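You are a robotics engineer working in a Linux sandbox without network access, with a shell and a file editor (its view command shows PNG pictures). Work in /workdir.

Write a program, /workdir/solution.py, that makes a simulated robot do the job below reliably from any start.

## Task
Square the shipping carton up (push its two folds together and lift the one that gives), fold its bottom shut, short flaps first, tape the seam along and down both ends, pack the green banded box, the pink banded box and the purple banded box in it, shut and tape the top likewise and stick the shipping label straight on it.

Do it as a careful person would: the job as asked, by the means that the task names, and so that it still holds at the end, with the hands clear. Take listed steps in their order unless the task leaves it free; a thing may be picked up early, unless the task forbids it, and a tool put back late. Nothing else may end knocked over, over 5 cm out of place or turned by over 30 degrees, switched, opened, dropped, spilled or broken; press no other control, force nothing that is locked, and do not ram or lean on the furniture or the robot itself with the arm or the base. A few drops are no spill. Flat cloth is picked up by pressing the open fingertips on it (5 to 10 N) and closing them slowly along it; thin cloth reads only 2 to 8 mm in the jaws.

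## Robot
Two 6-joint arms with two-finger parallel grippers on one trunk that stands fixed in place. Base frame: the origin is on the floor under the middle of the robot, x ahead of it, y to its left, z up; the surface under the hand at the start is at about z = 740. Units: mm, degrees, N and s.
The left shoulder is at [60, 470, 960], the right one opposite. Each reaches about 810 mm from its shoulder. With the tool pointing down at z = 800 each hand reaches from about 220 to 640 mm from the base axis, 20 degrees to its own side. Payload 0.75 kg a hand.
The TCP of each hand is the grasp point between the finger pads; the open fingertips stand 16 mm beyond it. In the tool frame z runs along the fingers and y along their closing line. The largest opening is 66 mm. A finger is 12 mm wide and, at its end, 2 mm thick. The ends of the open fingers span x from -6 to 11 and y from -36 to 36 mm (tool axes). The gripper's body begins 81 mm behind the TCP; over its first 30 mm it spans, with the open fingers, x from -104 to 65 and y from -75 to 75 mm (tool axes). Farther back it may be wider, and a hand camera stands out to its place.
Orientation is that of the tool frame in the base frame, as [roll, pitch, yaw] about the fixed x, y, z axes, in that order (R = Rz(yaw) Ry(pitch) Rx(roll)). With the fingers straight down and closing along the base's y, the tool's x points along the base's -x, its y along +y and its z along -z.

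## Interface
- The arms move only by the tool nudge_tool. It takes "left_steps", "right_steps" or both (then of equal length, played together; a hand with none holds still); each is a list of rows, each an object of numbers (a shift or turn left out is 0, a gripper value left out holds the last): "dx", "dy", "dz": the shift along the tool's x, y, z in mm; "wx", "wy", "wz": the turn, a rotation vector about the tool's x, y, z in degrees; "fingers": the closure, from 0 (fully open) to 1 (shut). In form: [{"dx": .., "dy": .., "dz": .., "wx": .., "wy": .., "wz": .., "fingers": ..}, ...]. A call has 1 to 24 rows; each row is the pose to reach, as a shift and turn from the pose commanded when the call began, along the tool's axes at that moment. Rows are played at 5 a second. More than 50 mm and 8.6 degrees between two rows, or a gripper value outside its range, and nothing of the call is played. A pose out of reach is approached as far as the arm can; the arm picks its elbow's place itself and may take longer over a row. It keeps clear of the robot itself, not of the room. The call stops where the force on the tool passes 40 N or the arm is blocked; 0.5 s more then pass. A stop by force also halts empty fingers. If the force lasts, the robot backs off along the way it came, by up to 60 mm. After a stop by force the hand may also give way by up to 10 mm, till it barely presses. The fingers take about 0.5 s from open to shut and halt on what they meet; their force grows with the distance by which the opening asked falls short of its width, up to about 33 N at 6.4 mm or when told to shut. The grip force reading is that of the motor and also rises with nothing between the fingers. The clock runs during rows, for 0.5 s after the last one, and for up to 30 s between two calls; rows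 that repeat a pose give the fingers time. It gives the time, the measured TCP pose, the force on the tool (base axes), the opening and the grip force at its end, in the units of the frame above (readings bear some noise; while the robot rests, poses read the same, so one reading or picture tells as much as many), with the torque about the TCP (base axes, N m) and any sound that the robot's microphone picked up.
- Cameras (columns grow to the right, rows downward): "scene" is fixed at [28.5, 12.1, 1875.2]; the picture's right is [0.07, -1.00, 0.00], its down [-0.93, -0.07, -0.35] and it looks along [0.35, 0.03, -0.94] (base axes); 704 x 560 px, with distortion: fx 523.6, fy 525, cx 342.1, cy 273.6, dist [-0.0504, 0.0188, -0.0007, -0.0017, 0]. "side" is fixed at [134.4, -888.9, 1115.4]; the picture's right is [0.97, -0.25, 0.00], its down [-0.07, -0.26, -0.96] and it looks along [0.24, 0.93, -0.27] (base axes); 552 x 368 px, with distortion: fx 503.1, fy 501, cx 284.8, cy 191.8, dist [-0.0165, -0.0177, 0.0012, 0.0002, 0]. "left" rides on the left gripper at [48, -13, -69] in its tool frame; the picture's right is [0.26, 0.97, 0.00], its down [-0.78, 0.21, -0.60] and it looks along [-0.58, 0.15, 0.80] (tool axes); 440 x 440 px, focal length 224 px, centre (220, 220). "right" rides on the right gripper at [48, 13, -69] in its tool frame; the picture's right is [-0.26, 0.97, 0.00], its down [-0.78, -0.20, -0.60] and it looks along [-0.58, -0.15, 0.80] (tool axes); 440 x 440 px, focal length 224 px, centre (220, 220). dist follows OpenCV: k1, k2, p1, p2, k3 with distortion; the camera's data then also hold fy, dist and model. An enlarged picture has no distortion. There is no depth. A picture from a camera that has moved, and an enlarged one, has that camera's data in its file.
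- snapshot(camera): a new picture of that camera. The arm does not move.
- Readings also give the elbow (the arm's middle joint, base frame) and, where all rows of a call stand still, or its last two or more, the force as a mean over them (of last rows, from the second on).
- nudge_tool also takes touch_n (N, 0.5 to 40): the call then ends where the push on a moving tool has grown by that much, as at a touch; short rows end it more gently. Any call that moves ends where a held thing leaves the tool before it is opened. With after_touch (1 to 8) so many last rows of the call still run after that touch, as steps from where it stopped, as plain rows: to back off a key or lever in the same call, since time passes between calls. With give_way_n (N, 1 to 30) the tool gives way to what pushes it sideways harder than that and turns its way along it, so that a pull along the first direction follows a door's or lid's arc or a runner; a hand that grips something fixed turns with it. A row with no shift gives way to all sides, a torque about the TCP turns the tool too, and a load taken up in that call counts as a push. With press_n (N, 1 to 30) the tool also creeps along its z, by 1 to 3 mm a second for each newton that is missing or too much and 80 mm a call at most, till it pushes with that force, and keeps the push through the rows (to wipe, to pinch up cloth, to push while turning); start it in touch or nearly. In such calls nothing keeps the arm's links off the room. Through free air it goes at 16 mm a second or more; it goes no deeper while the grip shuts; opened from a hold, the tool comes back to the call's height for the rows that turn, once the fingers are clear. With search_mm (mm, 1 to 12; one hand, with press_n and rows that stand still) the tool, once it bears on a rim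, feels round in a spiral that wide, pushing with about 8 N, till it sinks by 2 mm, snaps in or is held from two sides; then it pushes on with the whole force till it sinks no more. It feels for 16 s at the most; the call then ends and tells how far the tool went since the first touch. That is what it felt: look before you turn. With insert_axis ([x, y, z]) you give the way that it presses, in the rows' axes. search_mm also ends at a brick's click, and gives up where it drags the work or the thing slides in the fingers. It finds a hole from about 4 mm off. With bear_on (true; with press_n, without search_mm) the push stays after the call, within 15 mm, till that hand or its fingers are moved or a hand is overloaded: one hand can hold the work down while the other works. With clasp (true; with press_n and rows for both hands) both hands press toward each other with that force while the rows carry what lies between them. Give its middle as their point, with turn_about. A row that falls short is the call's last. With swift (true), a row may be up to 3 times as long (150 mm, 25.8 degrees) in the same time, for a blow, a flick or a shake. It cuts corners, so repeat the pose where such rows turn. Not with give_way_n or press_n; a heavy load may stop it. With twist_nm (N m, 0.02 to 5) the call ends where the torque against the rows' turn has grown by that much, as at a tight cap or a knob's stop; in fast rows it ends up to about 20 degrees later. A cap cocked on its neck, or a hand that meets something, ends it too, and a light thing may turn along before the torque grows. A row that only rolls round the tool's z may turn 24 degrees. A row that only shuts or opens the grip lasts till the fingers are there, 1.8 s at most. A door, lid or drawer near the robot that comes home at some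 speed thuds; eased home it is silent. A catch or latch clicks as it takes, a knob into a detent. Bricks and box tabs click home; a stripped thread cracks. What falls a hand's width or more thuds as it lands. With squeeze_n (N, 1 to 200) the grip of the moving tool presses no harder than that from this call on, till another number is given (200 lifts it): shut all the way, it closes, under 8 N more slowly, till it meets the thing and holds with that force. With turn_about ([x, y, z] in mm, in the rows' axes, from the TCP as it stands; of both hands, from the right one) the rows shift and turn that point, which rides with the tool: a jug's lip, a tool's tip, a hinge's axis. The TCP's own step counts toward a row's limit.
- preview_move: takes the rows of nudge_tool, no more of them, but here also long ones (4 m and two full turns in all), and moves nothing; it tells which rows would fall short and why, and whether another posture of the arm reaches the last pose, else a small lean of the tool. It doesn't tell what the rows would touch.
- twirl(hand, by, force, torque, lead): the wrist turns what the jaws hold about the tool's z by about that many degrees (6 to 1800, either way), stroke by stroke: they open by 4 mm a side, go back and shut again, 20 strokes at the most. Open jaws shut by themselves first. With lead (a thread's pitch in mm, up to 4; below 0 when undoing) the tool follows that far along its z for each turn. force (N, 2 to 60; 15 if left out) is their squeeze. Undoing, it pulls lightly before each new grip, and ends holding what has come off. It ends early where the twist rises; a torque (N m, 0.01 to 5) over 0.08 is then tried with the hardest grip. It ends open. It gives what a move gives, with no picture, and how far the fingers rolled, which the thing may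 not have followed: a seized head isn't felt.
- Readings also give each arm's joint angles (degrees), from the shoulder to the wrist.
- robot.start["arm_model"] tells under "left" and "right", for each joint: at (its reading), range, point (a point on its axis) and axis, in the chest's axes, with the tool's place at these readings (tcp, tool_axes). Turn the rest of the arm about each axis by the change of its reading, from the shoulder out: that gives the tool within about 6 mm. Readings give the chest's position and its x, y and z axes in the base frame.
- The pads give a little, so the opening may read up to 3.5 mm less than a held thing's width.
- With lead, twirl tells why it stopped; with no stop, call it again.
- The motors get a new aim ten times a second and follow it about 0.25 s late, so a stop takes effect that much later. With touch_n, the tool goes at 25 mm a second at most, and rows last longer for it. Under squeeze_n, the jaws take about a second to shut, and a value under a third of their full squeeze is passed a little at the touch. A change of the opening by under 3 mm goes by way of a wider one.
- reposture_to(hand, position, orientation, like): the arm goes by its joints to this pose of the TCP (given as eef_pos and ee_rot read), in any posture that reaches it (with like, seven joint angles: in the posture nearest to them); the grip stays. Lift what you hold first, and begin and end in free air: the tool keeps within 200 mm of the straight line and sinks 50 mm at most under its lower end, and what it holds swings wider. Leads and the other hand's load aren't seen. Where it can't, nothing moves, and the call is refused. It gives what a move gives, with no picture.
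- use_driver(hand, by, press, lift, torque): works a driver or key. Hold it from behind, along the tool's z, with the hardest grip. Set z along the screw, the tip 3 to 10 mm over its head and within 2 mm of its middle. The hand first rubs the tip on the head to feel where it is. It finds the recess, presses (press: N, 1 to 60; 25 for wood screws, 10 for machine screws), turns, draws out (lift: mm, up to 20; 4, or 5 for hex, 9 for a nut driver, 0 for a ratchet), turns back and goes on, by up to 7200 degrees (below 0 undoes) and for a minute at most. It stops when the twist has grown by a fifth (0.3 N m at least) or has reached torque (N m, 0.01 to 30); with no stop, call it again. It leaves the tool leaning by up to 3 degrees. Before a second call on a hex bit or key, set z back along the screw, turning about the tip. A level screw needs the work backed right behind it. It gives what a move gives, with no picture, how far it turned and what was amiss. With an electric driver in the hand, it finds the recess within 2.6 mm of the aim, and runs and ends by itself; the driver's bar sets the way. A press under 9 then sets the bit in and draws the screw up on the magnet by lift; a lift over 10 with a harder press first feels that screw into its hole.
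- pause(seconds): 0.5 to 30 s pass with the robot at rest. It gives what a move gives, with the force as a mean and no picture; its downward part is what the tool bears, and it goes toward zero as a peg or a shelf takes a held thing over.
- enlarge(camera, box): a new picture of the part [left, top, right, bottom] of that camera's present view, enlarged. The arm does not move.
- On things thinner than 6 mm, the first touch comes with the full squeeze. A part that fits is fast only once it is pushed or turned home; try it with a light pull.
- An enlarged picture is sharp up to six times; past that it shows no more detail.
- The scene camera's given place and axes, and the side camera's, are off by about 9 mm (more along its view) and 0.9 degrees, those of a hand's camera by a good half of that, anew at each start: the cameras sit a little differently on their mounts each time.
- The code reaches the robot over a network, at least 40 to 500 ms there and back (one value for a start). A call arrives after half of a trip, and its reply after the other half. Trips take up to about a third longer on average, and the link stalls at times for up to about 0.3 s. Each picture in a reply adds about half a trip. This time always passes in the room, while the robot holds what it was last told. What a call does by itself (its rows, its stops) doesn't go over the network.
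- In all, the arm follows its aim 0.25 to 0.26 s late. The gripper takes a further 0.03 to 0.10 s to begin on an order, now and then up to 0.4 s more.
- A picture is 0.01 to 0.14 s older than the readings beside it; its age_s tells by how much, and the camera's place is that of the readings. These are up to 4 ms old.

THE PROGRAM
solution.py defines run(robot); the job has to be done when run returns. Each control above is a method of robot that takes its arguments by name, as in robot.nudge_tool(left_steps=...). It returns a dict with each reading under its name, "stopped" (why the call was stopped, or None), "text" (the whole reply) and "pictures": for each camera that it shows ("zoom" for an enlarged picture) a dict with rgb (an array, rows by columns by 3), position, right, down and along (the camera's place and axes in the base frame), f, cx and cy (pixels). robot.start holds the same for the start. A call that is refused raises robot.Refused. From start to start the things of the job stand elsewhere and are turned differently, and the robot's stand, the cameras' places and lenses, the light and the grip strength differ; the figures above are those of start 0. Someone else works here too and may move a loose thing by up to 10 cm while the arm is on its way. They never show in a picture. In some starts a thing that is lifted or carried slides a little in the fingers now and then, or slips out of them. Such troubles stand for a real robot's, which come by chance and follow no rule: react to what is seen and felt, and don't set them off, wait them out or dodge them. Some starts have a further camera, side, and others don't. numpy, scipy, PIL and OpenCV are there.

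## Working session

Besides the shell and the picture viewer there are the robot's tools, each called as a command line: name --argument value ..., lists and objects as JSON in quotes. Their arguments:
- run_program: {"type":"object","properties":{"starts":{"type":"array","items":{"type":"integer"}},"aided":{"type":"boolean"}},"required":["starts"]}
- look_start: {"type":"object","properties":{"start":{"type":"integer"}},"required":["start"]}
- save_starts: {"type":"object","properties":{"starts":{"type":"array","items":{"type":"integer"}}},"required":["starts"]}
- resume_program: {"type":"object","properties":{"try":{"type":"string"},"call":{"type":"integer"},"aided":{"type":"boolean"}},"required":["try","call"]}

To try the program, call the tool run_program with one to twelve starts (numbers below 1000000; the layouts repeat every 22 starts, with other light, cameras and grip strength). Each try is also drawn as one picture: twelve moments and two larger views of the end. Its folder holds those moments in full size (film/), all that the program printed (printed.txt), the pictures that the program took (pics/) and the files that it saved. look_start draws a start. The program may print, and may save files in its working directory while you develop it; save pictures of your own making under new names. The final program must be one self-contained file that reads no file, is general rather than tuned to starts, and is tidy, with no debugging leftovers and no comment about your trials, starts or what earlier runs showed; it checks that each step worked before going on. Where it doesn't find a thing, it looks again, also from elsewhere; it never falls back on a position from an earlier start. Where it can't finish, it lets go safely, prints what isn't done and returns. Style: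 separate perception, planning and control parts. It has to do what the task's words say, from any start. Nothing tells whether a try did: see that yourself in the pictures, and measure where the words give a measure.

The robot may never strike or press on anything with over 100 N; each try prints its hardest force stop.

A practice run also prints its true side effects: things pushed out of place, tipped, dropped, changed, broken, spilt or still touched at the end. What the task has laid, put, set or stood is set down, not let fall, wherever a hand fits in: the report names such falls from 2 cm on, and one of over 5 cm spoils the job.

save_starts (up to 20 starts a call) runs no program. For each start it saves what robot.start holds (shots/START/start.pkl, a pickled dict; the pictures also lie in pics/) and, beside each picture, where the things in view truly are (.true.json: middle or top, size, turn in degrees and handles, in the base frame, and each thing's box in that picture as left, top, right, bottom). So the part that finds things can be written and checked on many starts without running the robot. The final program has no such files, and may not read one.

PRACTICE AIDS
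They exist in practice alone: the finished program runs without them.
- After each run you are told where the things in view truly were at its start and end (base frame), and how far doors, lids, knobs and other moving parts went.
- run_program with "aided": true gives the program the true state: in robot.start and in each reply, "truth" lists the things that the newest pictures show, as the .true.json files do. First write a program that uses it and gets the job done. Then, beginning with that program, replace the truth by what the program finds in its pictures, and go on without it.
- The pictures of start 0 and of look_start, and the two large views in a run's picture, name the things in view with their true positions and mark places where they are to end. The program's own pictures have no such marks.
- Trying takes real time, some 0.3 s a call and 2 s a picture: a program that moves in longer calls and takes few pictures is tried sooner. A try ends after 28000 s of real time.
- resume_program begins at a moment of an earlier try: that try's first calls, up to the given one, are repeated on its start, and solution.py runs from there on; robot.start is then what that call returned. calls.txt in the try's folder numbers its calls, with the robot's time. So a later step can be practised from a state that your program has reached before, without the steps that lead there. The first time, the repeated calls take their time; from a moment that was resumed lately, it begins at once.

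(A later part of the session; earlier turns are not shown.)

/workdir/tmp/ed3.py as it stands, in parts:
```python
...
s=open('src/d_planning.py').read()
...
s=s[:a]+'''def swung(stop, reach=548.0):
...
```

```bash
cd /workdir && cat src/f_job.py
```

```text
# ---------------------------------------------------------------------------
# Control: the steps of the job
# ---------------------------------------------------------------------------
def named(pair):
    return dict(zip(HANDS, pair))


def shifted(pair, left, right):
    return pair[0].shifted(left), pair[1].shifted(right)


class Job:
    """What is known of the table, and the steps. Each step begins by looking, so that it can be tried again."""

    def __init__(self, robot):
        self.motion = Motion(robot)
        self.eyes = Eyes(self.motion)
        self.left, self.right = self.motion.left, self.motion.right
        self.carton, self.place = SLEEVE, None              # the carton's state, and its (x, y, azimuth, shear)
        self.things = {}                                    # the (x, y, azimuth) of what has yet to be handled
        self.squaring_spot, self.aside = None, 0.0
        self.gun_grip, self.face = None, None               # while the gun is held, and while it is at the carton
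        self.gun_home, self.taped = None, False             # till the gun is back in its place, and the tape checked
        self.held_box, self.way_back = None, []             # its colour and the grip on it; the way it has come
        self.holds_label = False

    def steps(self):
        return [("gauging the arms", self.calibrate),
                ("finding the boxes, the tape gun and the label", self.take_stock),
                ("squaring the carton up", self.square),
                ("standing it on end", self.stand),
                ("folding the bottom shut", self.fold_bottom),
                ("taping the bottom", self.seal),
                ("turning the carton over", self.turn_over),
                *[("packing the %s banded box" % colour, partial(self.pack, colour)) for colour in SLOTS],
                ("folding the top shut", self.fold_top),
                ("taping the top", self.seal),
                ("sticking the label on", self.label)]

    def persist(self, step, tries=5):
        """Try a step till it works, letting go after each setback; gives the last setback if it never does."""
        for _ in range(tries):
            try:
                return step()
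            except (Trouble, self.motion.robot.Refused) as trouble:
                setback = str(trouble)
                print("Setback:", setback)
                log('>> SETBACK', setback)
            if not (self.let_go() or self.let_go()):
                break
        return setback

    def let_go(self):
        """Put back what is held and take the hands out of the way, as far as that can be done; tells if they are free."""
        for move in (self.leave_seam, self.put_gun_back, self.put_box_back, self.back_off, self.rest):
            for _ in range(2):
                try:
                    move()
                    break
                except (Trouble, self.motion.robot.Refused) as trouble:
                    print("While letting go:", trouble)
        return self.gun_grip is None and self.held_box is None

    def back_off(self):
        ways = {}
        for hand, arm in self.motion.arms.items():
            back = arm.pose.shifted(arm.pose.R @ Z * -25 * (arm.tip[2] > 840))
            ways[hand] = [arm.pose, back, eased(hand, back.shifted(Z * np.clip(1070 - arm.tip[2], 0, 200)))]
        self.face, self.way_back = None, []
        self.motion.move(**ways, step=15, free=False)

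    def rest(self):
        self.motion.travel(**REST)

    # -- Looking
    def calibrate(self):
        """Look at the flat carton from many sides to learn how the arms and cameras differ from their stated build."""
        motion, eyes = self.motion, self.eyes
        motion.travel(0, **REST)
        seen = locate_flat(eyes.scene((400, 40, TABLE), 420), (410, 40, 90), 190, 60)
        if not seen.sure(0.3):
            motion.travel(**TUCKED)
            seen = locate_flat(eyes.scene((400, 40, TABLE), 520), (410, 40, 90), 280, 88)
            self.rest()
        if not seen.sure(0.3):
            raise Trouble("the flat carton is not to be seen")
        middle, shots = vec(*seen.numbers[:2], TABLE + 30), []
        for hand in HANDS:
            for *angles, distance in CALIBRATION_VIEWS[hand]:
                pose = looking_at(middle, aim(*angles), eyes.mounts[hand], distance)
                if motion.arms[hand].margin(pose) > 5:
                    motion.travel(**{hand: pose})
                    shots.append(HandShot(hand, eyes.hand(hand), motion.arms[hand].angles, eyes.mounts[hand]))
            motion.travel(**{hand: REST[hand]})
        scene = eyes.scene(middle, 280)
        again = locate_flat(scene, seen.numbers, 126, 32)
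        if apart(again.numbers, seen.numbers) > 8:
            raise Trouble("the carton moved while it was looked at")
        flat, scene_error, errors, fitting = calibrate(scene, shots, again.numbers[:3])
        log('>> cal', flat, '%.2f'%fitting, len(shots))
        if fitting < 0.75:
            raise Trouble("the cameras do not agree")
        self.place, eyes.scene_error = np.r_[flat, FLAT_SHEAR], scene_error
        for hand, (base, offset, mount) in errors.items():
            motion.arms[hand].correct(base, offset)
            eyes.mounts[hand] = nudged(eyes.mounts[hand], mount)

    def take_stock(self):
        self.survey(STRETCHES)
        self.squaring_spot, self.aside = squaring_place(obstacles(self.things))
        log('>> target', self.squaring_spot)

    def survey(self, names):
        """Find these things with the scene camera, or else with the nearer hand's camera from above."""
        def spot(name, view):
            seen = locate_thing(view, name, *STRETCHES[name], 48)
            log('>>     spot', name, seen.numbers, '%.2f %.2f' % (seen.in_sight, seen.fitting))
            if seen.sure():
                self.things[name] = seen.numbers
            return seen.sure()

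        def middle(name):
            return vec(*STRETCHES[name][0][:2], 800)
        self.motion.travel(0, **TUCKED)
        views = {side: self.eyes.scene((470, side * 390, 790), 320) for side in {np.sign(middle(name)[1]) for name in names}}
        missing = [name for name in names if not spot(name, views[np.sign(middle(name)[1])])]
        self.rest()
        for name in missing:
            hand = "left" if name in SLOTS else "right"
            for azimuth in (-30, 0, -60):
                viewpoint = looking_at(middle(name), aim(SIDE[hand] * azimuth, 50), self.eyes.mounts[hand], 330)
                self.motion.travel(**{hand: viewpoint})
                if spot(name, self.eyes.hand(hand)):
                    break
            else:
                raise Trouble("the %s is not to be seen" % TITLES[name])
            self.rest()

    def home_in(self, hand, name, viewpoint):
        """Measure a thing's place with a hand's camera, and follow it if it is not where it was seen before."""
        for _ in range(4):
            before = self.things[name]
            self.motion.travel(**{hand: viewpoint(before)})
            seen = locate_thing(self.eyes.hand(hand), name, before, 42, 12)
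            log('>>     homed', before, seen.numbers, '%.2f %.2f' % (seen.in_sight, seen.fitting))
            if seen.sure(0.3, 0.6):
                self.things[name] = seen.numbers
                if apart(seen.numbers, before) < 20:
                    return seen.numbers
            else:
                self.rest()
                self.survey([name])
        raise Trouble("the %s is not to be made out" % TITLES[name])

    def sight_carton(self, shift, turn, view=None):
        view = view or self.eyes.scene(self.carton.pose(self.place).p, 260 + shift)
        seen = locate_carton(view, self.carton, self.place, shift, turn)
        log('>>     seen', seen.numbers, '%.2f %.2f' % (seen.in_sight, seen.fitting))
        return seen

    def find_carton(self):
        """Measure the carton's place, near where it was left or farther off, else from a hand; gives its frame."""
        def sightings():
            yield self.sight_carton(21, 8)
            yield self.sight_carton(126, 32)
            for hand, arm in self.motion.arms.items():
                if not arm.load and arm.goal.gap(REST[hand])[0] < 10:
                    yield self.sight_carton(126, 32, self.eyes.hand(hand))
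        for seen in sightings():
            if seen.sure(0.3):
                self.place = seen.numbers
                return self.carton.pose(self.place)
        raise Trouble("the carton is not to be seen as it should be")

    def check_carton(self):
        """With the hands near it, make sure that the carton has not moved, unless they hide it; gives its frame."""
        seen = confirm_carton(self.eyes.scene(self.carton.pose(self.place).p, 281), self.carton, self.place)
        log('>>     check', seen.numbers, '%.2f %.2f' % (seen.in_sight, seen.fitting))
        if seen.in_sight > 0.3:
            if seen.fitting < 0.45 or apart(seen.numbers, self.place) > 18:
                raise Trouble("the carton has moved")
            if seen.sure(0.5, 0.7):
                self.place = seen.numbers
        return self.carton.pose(self.place)

    def close_on(self, approach):
        """Take both hands along approach(frame of the carton), a list of pairs; gives the frame."""
        self.motion.travel(**named(approach(self.carton.pose(self.place))[0]))
        pose = self.check_carton()
        self.motion.together(approach(pose)[1:])
        self.motion.settle(HANDS, 2)
        return pose

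    # -- Moving the carton
    def bring(self, target, within=22, leeway=6):
        """Find the carton and, if it is not there, take it to an (x, y, azimuth); each new try allows it more leeway."""
        floppy = self.carton is not SLEEVE and self.carton.upper == self.carton.lower == OPEN
        move = self.drag if self.carton is SLEEVE else self.shift_sleeve if floppy else self.carry

        def there(tolerance):
            self.find_carton()
            return max(apart(self.place, target), floppy * 4 * abs(self.place[3] - 90)) < tolerance
        for tried in range(3):
            if there(within + leeway * tried / 3):
                return
            move(target)
        if not there(within + leeway):
            raise Trouble("the carton cannot be brought into place")

    def drag(self, target):
        """Slide the flat carton. The touch on it shows the fingertips' true height, which pictures tell least well."""
        motion = self.motion
        self.close_on(lambda _: [on_flat(self.place, lift=130), on_flat(self.place, lift=12)])
        motion.bear(2, left=on_flat(self.place, 11)[0])                     # it rocks if its right part is pressed first
        for hand, shift in motion.bear(left=on_flat(self.place, 11)[0], right=on_flat(self.place, 7)[1]).items():
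            arm = motion.arms[hand]
            log('>> met', hand, shift[2])
            arm.correct(arm.base.shifted(-shift), arm.offset)
            self.eyes.mounts[hand] = self.eyes.mounts[hand].shifted(shift @ arm.pose.R)
        motion.together(dragging(self.place, target, obstacles(self.things), 6), step=10, free=False)
        self.place = np.r_[target, FLAT_SHEAR]
        motion.together([on_flat(target, 6), on_flat(target, lift=8)], step=4, free=False)
        motion.together([on_flat(target, lift=130)])

    def shift_sleeve(self, target):
        """Take the standing sleeve by its flaps to an (x, y, azimuth), and set it square there."""
        motion, carton = self.motion, self.carton
        self.close_on(lambda _: [round_flaps(carton, self.place, 46, lift) for lift in (60, 0)])
        start, self.place = self.place, np.r_[target, 90]
        motion.together([round_flaps(carton, start, 0)] * 5, free=False)
        log('>> flaps', self.left.width, self.right.width)
        beyond = self.place + (0, 0, 0, 0.3 * (90 - start[3]))              # its folds spring back a little
        motion.together([round_flaps(carton, place, 0, 5) for place in np.linspace(start, beyond, 6)],
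                        step=10, turn=3, free=False)
        motion.wait(3)
        motion.together([round_flaps(carton, self.place, 0, -1)] * 3 + [round_flaps(carton, self.place, 46)] * 4,
                        step=5, turn=3, free=False)
        motion.together([round_flaps(carton, self.place, 46, 70)], step=15)
        self.rest()

    def carry(self, target):
        """Take the standing carton between the fingertips to an (x, y, azimuth); with goods in, it is only eased along."""
        motion = self.motion
        force, lift, creep = (6, 10, 0.02) if all(colour in self.things for colour in SLOTS) else (9, 4, 0.09)
        pose = self.close_on(lambda pose: [carrying(pose, out=38, lift=55), carrying(pose, out=22)])
        beyond = creep * (target[2] - self.place[2])        # it turns a little less than the hands do
        self.place = np.r_[target, self.place[3]]
        end = self.carton.pose(self.place) @ Pose(R=rot_z(beyond))
        motion.together([carrying(pose), carrying(pose, force)], step=5, free=False)
        motion.together([carrying(pose.toward(end, t), force, lift=lift) for t in np.linspace(0, 1, 5)],
                        step=10, turn=4, free=False)
        lags = np.zeros((2, 3))
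        for _ in range(3):                                  # the soft arms trail where the carton rubs on the table
            errors = ([arm.error for arm in motion.arms.values()] + lags) @ np.outer(end.R[:, 1], end.R[:, 1])
            if np.abs(errors).max() < 4:
                break
            lags -= errors
            motion.together([shifted(carrying(end, force, lift=lift), *lags)], step=4, free=False)
        motion.together([shifted(carrying(end, force, lift=-3), *lags), carrying(end, lift=-3)], step=4, free=False)
        motion.together([carrying(end, out=25)], step=8, free=False)
        motion.together([carrying(end, out=38, lift=55)])
        self.rest()

    def turn(self, turn, after, target, force):
        """Turn the carton between the hands into another state and set it down at an (x, y, azimuth)."""
        motion = self.motion
        pose = self.close_on(lambda pose: [turn.hands(pose, 0, out=45, lift=110), turn.hands(pose, 0, out=22)])
        self.carton, self.place = after, np.r_[target, 180 - self.place[3]]
        end = after.pose(self.place)
        motion.together([turn.hands(pose, 0), turn.hands(pose, 0, force)], step=5, free=False)
        motion.together(turn.path(pose, end, force), step=10, turn=5, free=False)
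        motion.together([turn.hands(end, -1, force, lift=-3), turn.hands(end, -1, lift=-3)], step=4, free=False)
        motion.together([turn.hands(end, -1, out=25)], step=8, free=False)
        motion.together([turn.hands(end, -1, out=45, lift=130)])
        self.rest()

    def stand(self):
        if self.carton is SLEEVE:
            self.find_carton()
            self.turn(STAND_UP, Carton(OPEN, OPEN), FOLDING_PLACE, 7)
        self.find_carton()

    def turn_over(self):
< truncated lines 286-511 >
...ps), step=step, turn=4, free=False)
        if self.right.width < 12:
            raise Trouble("the tape gun slipped out of the fingers")

    def check_gun(self):
        """Measure how the gun has turned and slid between the pads, and take that into the grip."""
        gun = self.right.pose @ self.gun_grip.inverse()
        seen = locate_held_gun(self.eyes.scene(gun.p, 190), gun)
        log('>> gun aside', nudged(Pose(), seen.numbers) @ ROLLER - ROLLER, seen.numbers[4], '%.2f %.2f' % (seen.in_sight, seen.fitting))
        if seen.sure(0.4, 0.5):
            turned = Pose().turned(rot_y(seen.numbers[4]), self.gun_grip.p)
            along, _, aside = nudged(Pose(), seen.numbers) @ ROLLER - turned @ ROLLER
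            slide = vec(along * (abs(along) > 8), 0, aside)         # less than that along it is better found by touch
            self.gun_grip = turned.shifted(slide).inverse() @ self.gun_grip

    def hover(self, face, along):
        """Hold the roller just off a face; at the ends the gun is in plain view."""
        self.roll(face.roller(along, 15))
        if face.side:
            self.check_gun()
            face.grip = self.gun_grip
            self.roll(face.roller(along, 15))
        self.motion.settle(["right"], 2.5, 3)

    def lay_tape(self, face, start, end, out=None):
        """Roll along a face till the tape is heard to take, again harder and a little aside if need be.

        Gives how far out the face was met; `out` is given where the roller is on the face already.
        """
        motion, first, self.face = self.motion, len(self.motion.sounds), face
        for again, (force, aside) in enumerate(zip(face.forces, (0, -5, 10))):
            face.aside += aside
            if out is None:
                self.hover(face, start)
                out = 0.0
            out += motion.bear(2 if face.side else 1, right=face.roller(start, out, force))["right"] @ face.normal
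            if face.side > 0:
                self.roll(face.roller(start - 22, out, force), step=3)
            if out < -18 or self.right.error[2] > 20:       # it went past the rim, or is caught on it
                log('>> NOTE missed', face.side, out, self.right.error)
                start, left_at = start + np.copysign(10 if face.side else 5, end - start), start
            else:
                for along in (end,) if face.side > 0 else np.linspace(start, end, 4)[1:]:
                    face.steer(self.right.error)
                    self.roll(face.roller(along, out, force, True), step=3 if face.side else 5)
                left_at, rips = end, motion.sounds[first:].count("rip")
                log('>> tape', face.side, end, 'out %.0f' % out, self.right.error @ face.pose.R, self.right.width, ''.join(s[0] for s in motion.sounds[first:]))
                if rips >= 2 or (rips and again and not face.side):
                    return out
            self.roll(face.roller(left_at, 15))
            out = None
            if face.side > 0:
                self.check_carton()
        raise Trouble("the tape does not take")

    def hold_down(self, stop):
        """Press the left hand on the lid; gives how much higher than the stop it was met."""
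        shift = self.motion.bear(left=stop)["left"]
        self.motion.move(left=stop.shifted(shift - Z * 1.5), free=False)    # after a move upward the push would ebb
        return shift[2]

    def tape(self):
        """Roll the tape up one end, along the seam and down the other end while the left hand holds the flaps down."""
        motion, pose = self.motion, self.find_carton()
        if apart(self.place, TAPING_PLACE) > 35:
            raise Trouble("the carton has moved")

        def gun_at(*where, **aside):
            return rolling(pose, self.gun_grip, *where, **aside)
        motion.move(right=gun_at(-195, 80, -10, y=60), step=15, turn=5)
        self.face = Face(pose, self.gun_grip, -1)
        motion.travel(left=astride_seam(pose, 95))
        pose = self.check_carton()
        motion.settle(["left"], 2)
        motion.move(left=[astride_seam(pose, 32, 3), astride_seam(pose, 3, 8)], step=8, free=False)
        top = self.hold_down(astride_seam(pose, 0, 17))
        log('>> top', top)
        if top > 15:
            raise Trouble("the flaps do not lie flat")
        first = Face(pose, self.gun_grip, -1)
        motion.move(right=[gun_at(-165, 40, -30), first.roller(13, 15)], step=15, turn=5)
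        self.lay_tape(first, 13, 58)
        lid, last = Face(pose, self.gun_grip, 0), Face(pose, self.gun_grip, 1)
        self.roll(first.roller(62, 2), gun_at(-136, 83, -45), step=4)
        motion.move(right=lid.roller(-104, 12), step=4, turn=4)
        motion.settle(["right"], 4, 2)
        log('>> over lid', self.right.error @ pose.R)
        out = motion.bear(1, right=lid.roller(-104, 2, lid.forces[0]))["right"][2] + 2
        out = self.lay_tape(lid, -104, -55, out)
        self.carton = Carton(SHUT, self.carton.lower)
        motion.move(left=[astride_seam(pose, top), astride_seam(pose, 40), beside_seam(pose, 31)], free=False)
        self.hold_down(beside_seam(pose, top, 16))
        for start, end in ((-55, 0), (0, 56), (56, 112)):
            out = self.lay_tape(lid, start, end, out)
        self.roll(lid.roller(116, out + 2), gun_at(126, ON_TOP + out + 4, 45), gun_at(146, ON_TOP + out, 62),
                  last.roller(62, 15))
        self.lay_tape(last, 49, 8)

    def leave_seam(self):
        """Lift the gun off the carton, which snaps the tape, and then the left hand."""
        motion, face = self.motion, self.face
        if face is None or self.right.width < 12:
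            return
        pose = face.pose
        off = swung(Stop(self.right.goal.shifted(face.normal * 24 + Z * 8), at=self.gun_grip.inverse() @ ROLLER))
        x = (pose.inverse() @ (off.pose @ off.at))[0]
        self.roll(off, swung(rolling(pose, self.gun_grip, x, 120, np.interp(x, (-160, 160), (-20, 30))), 530), step=10)
        motion.move(right=rolling(pose, self.gun_grip, min(x, -60), 120, -3))
        motion.move(left=[self.left.pose, self.left.pose.shifted(Z * 70)], free=False)
        motion.travel(left=REST["left"])
        motion.move(right=rolling(pose, self.gun_grip, -195, 120, -10, 40), step=15, turn=5)
        self.face = None

    # -- Packing
    def pack(self, colour):
        if colour in self.things:
            self.bring(PACKING_PLACE, 26)
            self.take_box(colour)
            self.lower_box(SLOTS[colour])
            del self.things[colour]
            self.motion.travel(left=REST["left"])
        pose = self.find_carton()
        seen = locate_packed_box(self.eyes.scene(pose.p, 220), pose @ slot_frame(SLOTS[colour], 15))
        log('>> packed', pose.inverse() @ vec(*seen.numbers[:2], 0), '%.2f %.2f' % (seen.in_sight, seen.fitting))
        if not seen.sure(0.3, 0.5):
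            raise Trouble("the %s does not stand in the carton" % TITLES[colour])

    def take_box(self, colour):
        motion, arm = self.motion, self.left
        place = self.home_in("left", colour, lambda place: Stop(over_box(place, 70), 0))
        grasp = box_grasp(box_frame(place))
        motion.move(left=grasp.shifted((Z - grasp.R @ Y * grasp.R[2, 1]) * 35))
        motion.settle(["left"])
        motion.move(left=grasp, step=8)
        motion.settle(["left"], 2, 1)
        width = motion.grip("left", 1)
        log('>> box width', width, motion.reply['left_grip_force'])
        if not 48 < width < 60:
            motion.grip("left", 0)
            raise Trouble("the %s was missed" % TITLES[colour])
        self.held_box, self.way_back = (colour, BOX_GRIP), []
        arm.load, arm.load_at = BOX_WEIGHT, BOX_GRIP.inverse() @ (Z * BOX[2] / 2)
        motion.move(left=[over_box(place, 20), over_box(place, 135)], step=20, free=False)

    def haul(self, *poses, **options):
        """Carry the box along these poses, and note them as the way back."""
        self.motion.move(left=list(poses), **options)
        self.way_back += poses

    def check_box(self):
        """Measure how the box sits in the fingers now; tells if that is about how it was taken."""
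        colour, grip = self.held_box
        seen = locate_held_box(self.eyes.hand("left"), self.left.pose, grip)
        log('>> held', seen.numbers, '%.2f %.2f' % (seen.in_sight, seen.fitting))
        if self.left.width < 45:
            raise Trouble("the %s slipped out of the fingers" % TITLES[colour])
        if seen.sure(0.25, 0.6):
            self.held_box = colour, slid(grip, seen.numbers)
        return seen.sure(0.25, 0.52)

    def lower_box(self, slot):
        """Take the box past the flaps into its slot, looking at it on the way."""
        motion, arm, pose = self.motion, self.left, self.find_carton()
        if apart(self.place, PACKING_PLACE) > 36:
            raise Trouble("the carton has moved")

        def at(*where, **how):
            return in_slot(pose, self.held_box[1], slot, *where, **how)
        self.haul(Pose(OVER_THE_TABLE, at(0).R), at(224, 15, 12, 0), turn=8)
        pose = self.check_carton()
        if not self.check_box():
            raise Trouble("the box sits askew in the fingers")
        motion.move(left=at(222, 15, 12, 0))
        motion.settle(["left"], 2)
        self.haul(at(190, 15, 12, 0), at(185, 15, -6, 0), at(178, 0, -6, 0), step=8, turn=4, free=False)
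        for height, tilt in ((135, 10), (85, 15), (12, 15)):
            self.check_box()
            motion.move(left=at(height, tilt=tilt), step=12, free=False)
            log('>> down', height, arm.error)
            if arm.error[2] > 10:
                raise Trouble("the box catches on the carton")
            self.way_back.append(arm.goal)
        self.check_box()
        self.release_box(at(-3))
        back = arm.goal.shifted(arm.goal.R @ Z * -30)
        motion.move(left=[back, back.shifted(Z * 120)], step=12)

    def release_box(self, pose):
        self.left.load = 0.0
        self.motion.move(left=[pose] * 2, step=5, free=False)
        self.motion.grip("left", 0)
        self.held_box = None

    def put_box_back(self):
        motion, arm = self.motion, self.left
        if self.held_box is None or arm.width < 45:
            arm.load, self.held_box = 0.0, None
            return
        while self.way_back:
            motion.move(left=self.way_back[-1], step=12, turn=5, free=False)
            self.way_back.pop()
        place = self.things[self.held_box[0]]
        motion.move(left=over_box(place, 135), step=12, turn=5)
        self.check_box()
        grasp = box_grasp(box_frame(place)) @ BOX_GRIP.inverse() @ self.held_box[1]
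        motion.move(left=grasp.shifted(Z * 15), step=15)
        self.release_box(grasp.shifted(Z * -3))
        motion.move(left=over_box(place, 70), step=12)

    # -- Labelling
    def label(self):
        if "label" in self.things:
            if not self.holds_label:
                self.bring(TAPING_PLACE, 35)
                self.take_label()
            self.stick_label()
        spot = self.find_carton() @ LABEL_PLACE
        wanted = vec(*spot.p[:2], heading(spot.R[:, 0]))
        seen = locate(self.eyes.scene(spot.p, 150), standing_on(spot.p[2], LABEL_FACE), wanted, (20, 20, 10), 42, 24, BLUE)
        log('>> label', spot.inverse() @ vec(*seen.numbers[:2], spot.p[2]), seen.numbers[2] - wanted[2], '%.2f %.2f' % (seen.in_sight, seen.fitting))
        if not seen.sure(fitting=0.45):                     # glare on the tape hides part of its edge
            raise Trouble("the label is not on the carton")
        if abs(seen.numbers[2] - wanted[2]) > 5:
            raise Trouble("the label sits askew")

    def take_label(self):
        motion, above = self.motion, tip_at((-20, 0, 90), aim(0, 70, 90))
        label = label_frame(self.home_in("right", "label", lambda place: Stop(label_frame(place) @ above, 0.45)))
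        pinch = pinching(label, PINCH, 0, 34, 36).pose
        before = pinch.shifted(label.R @ vec(-26, 0, 9))
        motion.travel(right=before.shifted(label.R @ vec(20, 0, 70)))
        motion.move(right=before)
        motion.settle(["right"])
        motion.move(right=pinch, step=8)
        motion.settle(["right"])
        motion.grip("right", 1)
        motion.move(right=[pinch.shifted(Z * 35), pinch.shifted(vec(-20, 0, 100))], step=6, free=False)
        self.holds_label = True
        motion.travel(right=tip_at((450, -380, 1010), aim(14, 65, 90)))

    def check_label(self):
        """Measure how the label sits in the fingers, unless the arm hides it."""
        frame = self.right.pose @ pinching(Pose(), PINCH, 0, 0, 0).pose.inverse()
        seen = locate_held_label(self.eyes.scene(frame.p, 130), frame)
        log('>> label held', seen.numbers, '%.2f %.2f' % (seen.in_sight, seen.fitting))
        if seen.sure(0.4):
            return seen.numbers[:3]
        if seen.in_sight > 0.6:
            self.holds_label = False
            raise Trouble("the label is not in the fingers")
        return np.zeros(3)

    def stick_label(self):
        """Lay the label's free end down first, dab it, let go and dab the rest."""
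        motion, slide = self.motion, np.zeros(3)

        def dab(x):
            motion.move(left=dabbing(spot, x, 12), step=10, free=False)
            motion.bear(left=dabbing(spot, x, 0, 6))

        def lift(x):
            motion.move(left=[dabbing(spot, x, 0), dabbing(spot, x, 12)], step=8, free=False)
        motion.move(right=tip_at((450, -250, 1000), aim(80, 55, 90)), turn=8)
        for height in (110, 85):
            spot = self.find_carton() @ LABEL_PLACE
            motion.move(right=pinching(spot, -9, height, 32, 0, slide), turn=8)
            slide = self.check_label()
        motion.move(right=pinching(spot, -9, 82, 32, 0, slide))
        motion.settle(["right"])
        laying = ((-8, 58, 32), (-19, 42, 30), (-31, 22, 27), (-36, 8, 25))
        motion.move(right=[pinching(spot, *stop, 0, slide) for stop in laying], step=5, free=False)
        motion.travel(left=dabbing(spot, 44, 50))
        dab(44)
        lift(44)
        dab(11)
        del self.things["label"]
        motion.move(right=[pinching(spot, -36, 12, 25, 8, slide), pinching(spot, -36, 16, 25, 16, slide)],
                    step=3, free=False)
        motion.move(right=pinching(spot, -89, 16, 25, 16, slide), step=4, free=False)
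        motion.move(right=pinching(spot, -89, 30, 35, 16, slide).shifted(vec(0, -90, 70)))
        lift(11)
        for x in (-16, -44):
            dab(x)
            lift(x)
        motion.move(left=dabbing(spot, -44, 70))
        self.rest()


def run(robot):
    job = Job(robot)
    steps = job.steps()
    for index, (words, step) in enumerate(steps):
        setback = job.persist(step)
        if setback:
            print("Stopped while %s: %s." % (words, setback))
            print("Not done: %s." % "; ".join(words for words, _ in steps[index:]))
            return
    print("The carton is packed, taped and labelled.")
```

```bash
cd /workdir && python3 - <<'P'
from PIL import Image, ImageDraw
import glob
fs=['339_left','345_zoom','347_zoom','348_left','351_left','353_left','356_left','358_left','363_zoom','364_zoom','365_zoom','367_zoom']
W=400
im=Image.new('RGB',(W*4,W*3))
for i,f in enumerate(fs):
    a=Image.open('runs/082_start205/pics/%s.png'%f).convert('RGB'); a.thumbnail((W,W)); d=ImageDraw.Draw(a); d.text((3,3),f,fill=(255,255,0)); im.paste(a,((i%4)*W,(i//4)*W))
im.save('tmp/v1.png')
P
sed -n 262,326p runs/082_start205/calls.txt | tr '\n' ';'; grep -n "def in_slot" -B3 -A32 src/d_planning.py; grep -n "SLOTS\|BOX_GRIP\|^BOX\|PACKING_PLACE" src/[b-d]*.py
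```

```text
262 584.9 s nudge_tool;263 585.9 s nudge_tool;264 588.1 s nudge_tool;265 588.3 s enlarge;266 590.8 s nudge_tool;267 590.9 s snapshot;268 592.1 s nudge_tool;269 593.8 s nudge_tool;270 594.8 s nudge_tool;271 596.2 s nudge_tool;272 598.3 s nudge_tool;273 598.4 s enlarge;274 603.0 s nudge_tool;275 603.1 s enlarge;276 603.4 s snapshot;277 604.4 s nudge_tool;278 605.4 s nudge_tool;279 606.4 s nudge_tool;280 607.5 s nudge_tool;281 610.5 s nudge_tool;282 610.7 s snapshot;283 612.3 s nudge_tool;284 612.4 s snapshot;285 614.2 s nudge_tool;286 614.3 s snapshot;287 616.5 s nudge_tool;288 616.7 s snapshot;289 618.3 s nudge_tool;290 619.7 s nudge_tool;291 623.0 s nudge_tool;292 625.4 s nudge_tool;293 625.5 s enlarge;294 625.8 s enlarge;295 626.0 s enlarge;296 629.2 s nudge_tool;297 629.3 s snapshot;298 630.6 s nudge_tool;299 632.2 s nudge_tool;300 633.3 s nudge_tool;301 634.7 s nudge_tool;302 636.8 s nudge_tool;303 636.9 s enlarge;304 640.7 s nudge_tool;305 640.8 s enlarge;306 641.0 s snapshot;307 642.2 s nudge_tool;308 645.6 s nudge_tool;309 645.7 s snapshot;310 647.9 s nudge_tool;311 648.0 s snapshot;312 649.6 s nudge_tool;313 649.7 s snapshot;314 651.7 s nudge_tool;315 651.9 s snapshot;316 653.4 s nudge_tool;317 655.5 s nudge_tool;318 658.7 s nudge_tool;319 661.0 s nudge_tool;320 661.1 s enlarge;321 661.4 s enlarge;322 661.6 s enlarge;323 664.0 s nudge_tool;324 664.1 s enlarge;325 665.2 s nudge_tool;326 666.3 s nudge_tool;389-    return level((84 if tilt else 70) * slot, 0, 2 * CARD - LID, -90)
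390-
391-
392:def in_slot(pose, grip, slot, height, dip=0.0, back=0.0, tilt=15.0):
393-    """A box above its slot. It dips its far corner to pass the flaps, and tilts its foot toward the carton's end."""
394-    box = Pose((back, 0, height)).turned(rot_y(-dip), vec(back - BOX[0] / 2, 0, height))
395-    box = box.turned(rot_x(slot * tilt), vec(0, -BOX[1] / 2 * slot, height))
396-    return pose @ slot_frame(slot, tilt) @ box @ grip
397-
398-
399-# -- Labelling
400-LABEL_PLACE = Pose((0, 42, LID))                # on the near long flap, its long side along the seam
401-
402-
403-def label_frame(place):
404-    return level(place[0], place[1], FEEDER_TOP, place[2])
405-
406-
407-def pinching(frame, x, z, pitch, width, slide=(0, 0, 0)):
408-    """The fingers, one above the other, at a point over a label's middle line; askew, to spare the wrist's range.
409-
410-    `slide` tells how far the label is off along and across in them, and how far it is turned.
411-    """
412-    R = aim(0, 0, 90) @ rot_y(-20)
413-    pinch = Pose((x, 0, z), rot_y(pitch)) @ level(*slide[:2], 0, slide[2]).inverse()
414-    return Stop(frame @ pinch @ Pose(-R @ vec(4.5, 0, TIP), R), closure(width))
415-
416-
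417-def dabbing(frame, x, height, force=0.0):
418-    """The half-open left hand on the label."""
419-    return Stop(touch(frame, vec(x, 0, height), Z, aim(165, 60)).pose, 0.45, -Z * force)
src/b_things.py:13:BOX = vec(146.0, 56.0, 108.0)
src/b_things.py:84:BOX_TOP = [block((-half, half), (-BOX[1] / 2, BOX[1] / 2), (BOX[2],)) for half in (BOX[0] / 2, BAND)]
src/d_planning.py:194:FOLDING_PLACE, PACKING_PLACE, TAPING_PLACE = vec(368, 20, 90), vec(360, 95, 90), vec(355, -28, 147)
src/d_planning.py:364:BOX_WEIGHT = 2.0
src/d_planning.py:365:BOX_GRIP = Pose((14, 0, 100), aim(0, 74))       # the TCP in a box's frame
src/d_planning.py:367:SLOTS = {"green": -1, "pink": 1, "purple": 0}   # along the carton: the two outer boxes go in first
src/d_planning.py:380:    poses = [box @ Pose(BOX_GRIP.p, rot_x(lean) @ BOX_GRIP.R) for lean in sorted(range(-8, 9), key=abs)]
```

View /workdir/tmp/v1.png

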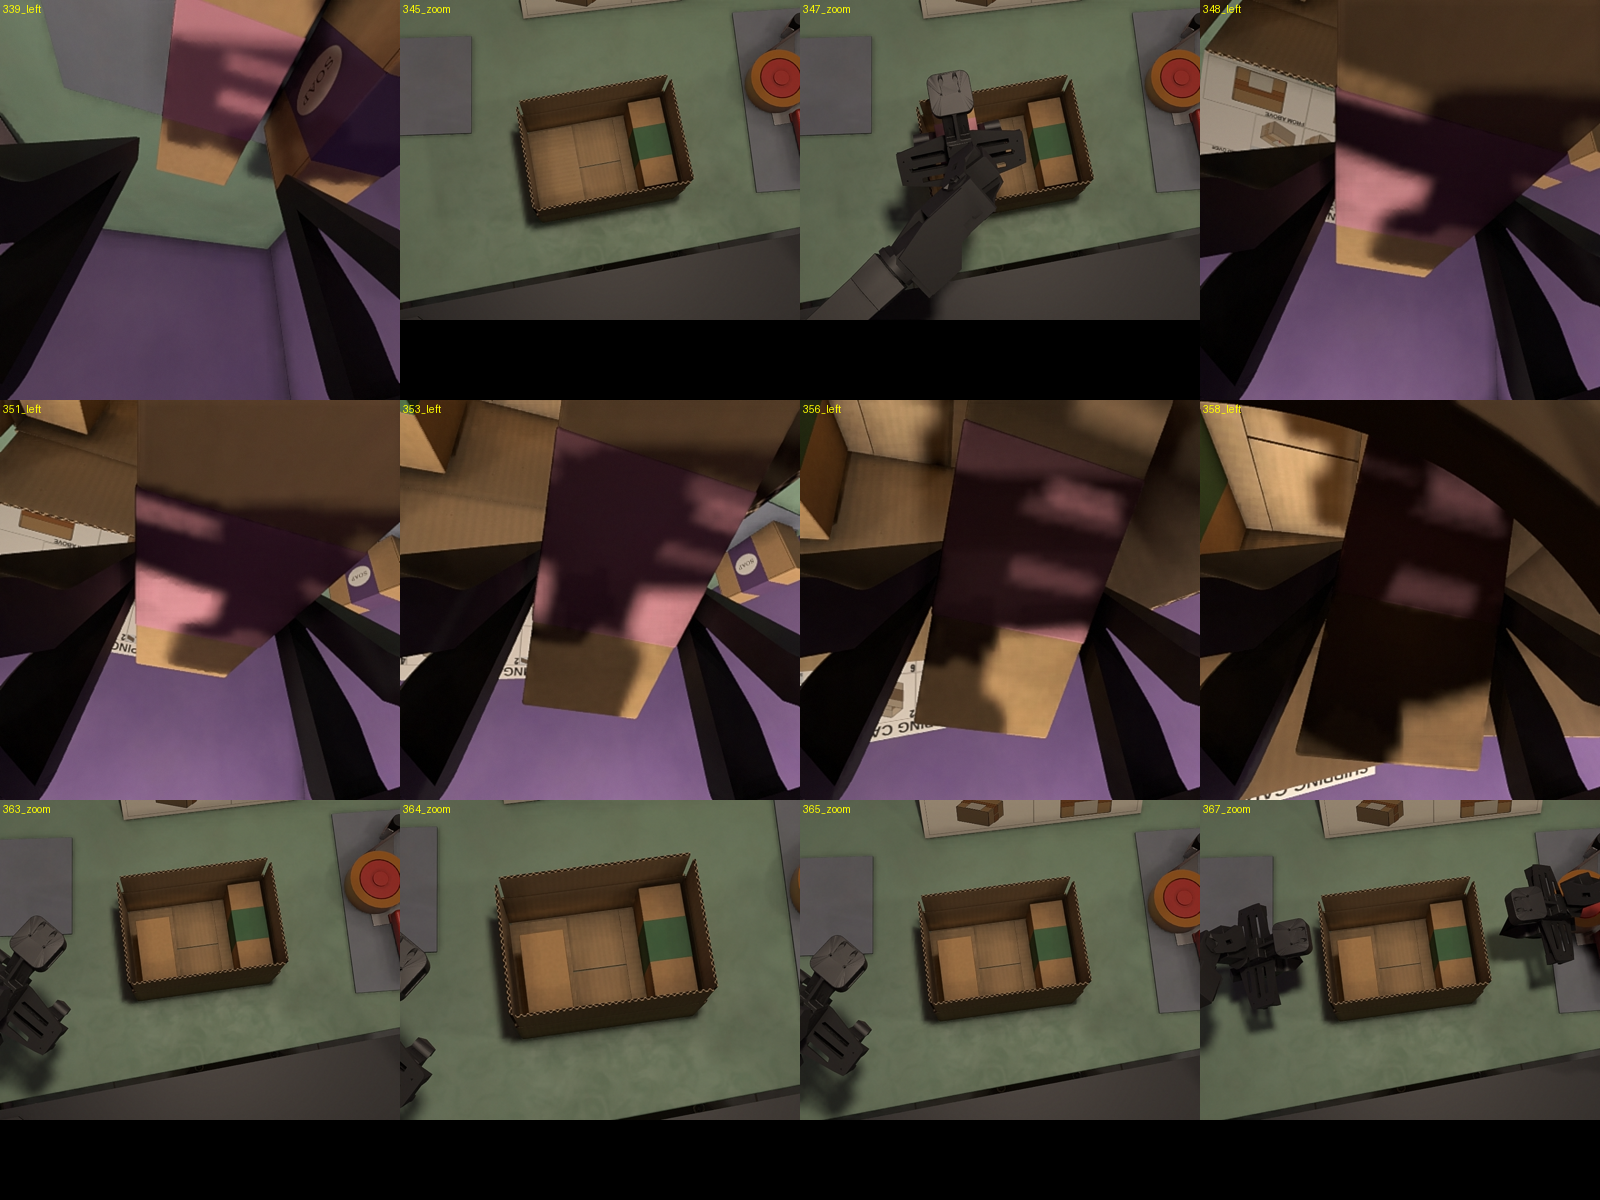

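```bash
cd /workdir && python3 - <<'P'
from PIL import Image, ImageDraw
import glob
fs=['316_zoom','317_left','323_left','325_left','327_left','330_left','348_left','351_left','379_zoom','391_zoom','403_zoom','419_zoom','431_zoom','444_zoom','459_zoom','575_zoom']
W=400
im=Image.new('RGB',(W*4,W*4))
for i,f in enumerate(fs):
    a=Image.open('runs/082_start205/pics/%s.png'%f).convert('RGB'); a.thumbnail((W,W)); d=ImageDraw.Draw(a); d.text((3,3),f,fill=(255,255,0)); im.paste(a,((i%4)*W,(i//4)*W))
im.save('tmp/v1.png')
P
cat off.py; cat runs/082_start205/pics/351_left.json | head -40; grep -n "def carrying" -B1 -A14 src/d_planning.py; grep -n "def locate_packed_box" -A14 src/c_perception.py;  grep -n "def locate_held_box" -A24 src/c_perception.py; grep -n "def slid" -A10 src/*.py
```

```text
# offline access to the views saved by runs
import glob,os,sys
os.chdir('/workdir')
exec(''.join(open(f).read() for f in sorted(glob.glob('/workdir/src/[a-y]_*.py')))+open('/workdir/exp/dbg.py').read())
log=print
def load(f):
    d=pickle.load(open(f,'rb')); d['pic']['rgb']=cv2.imdecode(d['pic']['rgb'],1); v=View(d['pic'],Pose(*d['cam'])); v.hidden=cv2.imdecode(d['hidden'],0); d['view']=v; d['name']=f.split('/')[-2][:3]+'_'+f.split('/')[-2][9:]+'#'+f[-7:-4]; return d
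def views(pat,stage=None,kind=None):
    D=[load(f) for f in sorted(glob.glob('runs/%s/view_*.pkl'%pat))]
    return [d for d in D if (not stage or d['stage'] in stage.split()) and (not kind or d['kind']==kind)]
def draw(d,solids=None,h=360,text=''):
    v=d['view']; im=d['pic']['rgb'][...,::-1].copy(); im[v.hidden>0]=im[v.hidden>0]//2+np.uint8([60,0,0]); s=h/im.shape[0]; im=cv2.resize(im,None,fx=s,fy=s,interpolation=cv2.INTER_AREA if s<1 else cv2.INTER_CUBIC)
    if solids is not None:
        o=Outline(v,solids)
        for u in v.project(o.points(np.vstack(solids))): cv2.circle(im,tuple((((u+.5)*s-.5)*8).clip(-1e5,1e5).round().astype(int).tolist()),7,(0,255,255),-1,16,3)
    cv2.putText(im,d['name']+' '+text,(3,14),0,.45,(255,255,0)); return im
def show(ims,cols):
    from mont import mont
    cv2.imwrite('tmp/v.png',mont(ims,cols))
def shots_of(pat):
    D=views(pat,'calibrate'); sc=[d for d in D if d['kind']=='scene'][-1]; H=[d for d in D if d['kind']=='hand']
    return sc,H,[HandShot(d['args'][0],d['view'],d['arms'][d['args'][0]][0],Pose(*d['mounts'][d['args'][0]])) for d in H]
{"position": [294.8, 146.0, 1076.3], "right": [-0.1874, 0.9719, -0.1421], "down": [0.3897, 0.2064, 0.8975], "along": [0.9017, 0.1129, -0.4174], "f": 224.4, "cx": 220.0, "cy": 220.0, "age_s": 0.022}198-
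199:def carrying(pose, force=0.0, out=0.0, lift=0.0):
200-    """The shut fingertips on the short walls of the standing carton, so high that the hands pass over open flaps."""
201-    turn = (heading(pose.R[:, 0]), (90, 148))
202-    axes = {"left": aim(np.interp(*turn, (-90, -52)), 58), "right": aim(np.interp(*turn, (90, 113)), 53)}
203-    return tuple(Stop(eased(h, tip_at(pose @ vec(s * (END_WALL + out), 0, 42 + lift), axes[h])),
204-                      1, -s * force * pose.R[:, 0]) for h, s in SIDE.items())
205-
206-
207-def round_flaps(carton, place, width, lift=0.0):
208-    """Each hand round the top of a short flap of the standing sleeve, which shears at a touch if it is not held so."""
209-    pose, R, stops = carton.pose(place), aim(-90, np.interp(place[0], (420, 470), (72, 62))), []
210-    for hand, s in SIDE.items():
211-        wall = pose @ level(s * HALF_LENGTH, 0, SHORT_HINGE + FLAP + lift, 90 - place[3])
212-        grip = wall @ Pose((s * CARD / 2, 15, -12), R)
213-        stops.append(Stop(eased(hand, grip) if lift > 40 else grip, closure(width)))
245:def locate_packed_box(view, frame):
246-    """Find the band of a box that should stand at this frame."""
247-    guess = vec(*frame.p[:2], heading(frame.R[:, 0]))
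248-    return locate(view, standing_on(frame.p[2], BOX_TOP), guess, (10, 10, 3), 21, 4, ANY_COLOUR)
249-
250-
251-def tape_tones(view, track, stations):
252-    """By how much the hue on a track (the x axis of a frame) differs from the card's beside it; NaN where unseen."""
253-    logs, patch = view.tint(ANY_COLOUR), block(range(-4, 5, 2), (-2, 0, 2), (0,))
254-
255-    def hues(y):
256-        seen = sample(logs, view.project(track @ (block(stations, (y,), (0,))[:, None] + patch))).mean(axis=1)
257-        return seen - seen.mean(axis=1, keepdims=True)
258-    steps = [hues(side * 14) - hues(side * 34) for side in (1, -1)]
259-    tones = np.linalg.norm(np.fmin(*steps) + np.fmax(*steps), axis=1) / 2       # one side will do if the other is hidden
221:def locate_held_box(view, tool, grip):
222-    """Measure how the box sits in the fingers; the numbers are those of `slid`."""
223-    def model(numbers):
224-        return placed(tool @ slid(grip, numbers).inverse(), BOX_TOP)
225-    guesses = ((0, 0, 0, 0, 0), (0, 0, 6, 6, 0), (0, 0, 6, -6, 0), (0, 0, 10, 14, 0))
226-    fits = [refine(view, model, guess, (4, 2, 8, 10, 4), ANY_COLOUR, (6, 4, 2, 1.5)) for guess in guesses]
227-    return max(fits, key=lambda seen: round(seen.fitting * 12))
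228-
229-
230-def locate_held_gun(view, frame):
231-    """Measure how the gun stands against this frame; the numbers are a shift and a rotation vector in it."""
232-    def model(numbers):
233-        return placed(nudged(frame, numbers), GUN_SOLIDS)
234-
235-    def fit(guess):
236-        warm = refine(view, model, guess, spread, WARM, (14, 7, 4))
237-        fine = refine(view, model, warm.numbers, spread, ANY_COLOUR, (3,))
238-        return Sighting(fine.numbers, fine.in_sight, (warm.fitting + fine.fitting) / 2)
239-    spread, slides = (8, 3, 10, 0.5, 4, 1.5), block((0, 16, 32, -16), (0, 16, -16), (0, 10, -10))
240-    fits = [fit((along, 0, aside, 0, turn, 0)) for along, aside, turn in sorted(slides, key=np.linalg.norm)]
241-    best = max(seen.fitting for seen in fits)
242-    return fit(next(seen.numbers for seen in fits if seen.fitting > best - 0.04))
243-
244-
245-def locate_packed_box(view, frame):
src/c_perception.py:216:def slid(grip, numbers):
src/c_perception.py-217-    """A grip (the TCP in a thing's frame) after the thing has slid along x and z and turned between the pads."""
src/c_perception.py-218-    return Pose(grip.p + numbers[:3], rot_x(numbers[4]) @ rot_y(numbers[3]) @ grip.R)
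src/c_perception.py-219-
src/c_perception.py-220-
src/c_perception.py-221-def locate_held_box(view, tool, grip):
src/c_perception.py-222-    """Measure how the box sits in the fingers; the numbers are those of `slid`."""
src/c_perception.py-223-    def model(numbers):
src/c_perception.py-224-        return placed(tool @ slid(grip, numbers).inverse(), BOX_TOP)
src/c_perception.py-225-    guesses = ((0, 0, 0, 0, 0), (0, 0, 6, 6, 0), (0, 0, 6, -6, 0), (0, 0, 10, 14, 0))
src/c_perception.py-226-    fits = [refine(view, model, guess, (4, 2, 8, 10, 4), ANY_COLOUR, (6, 4, 2, 1.5)) for guess in guesses]
```

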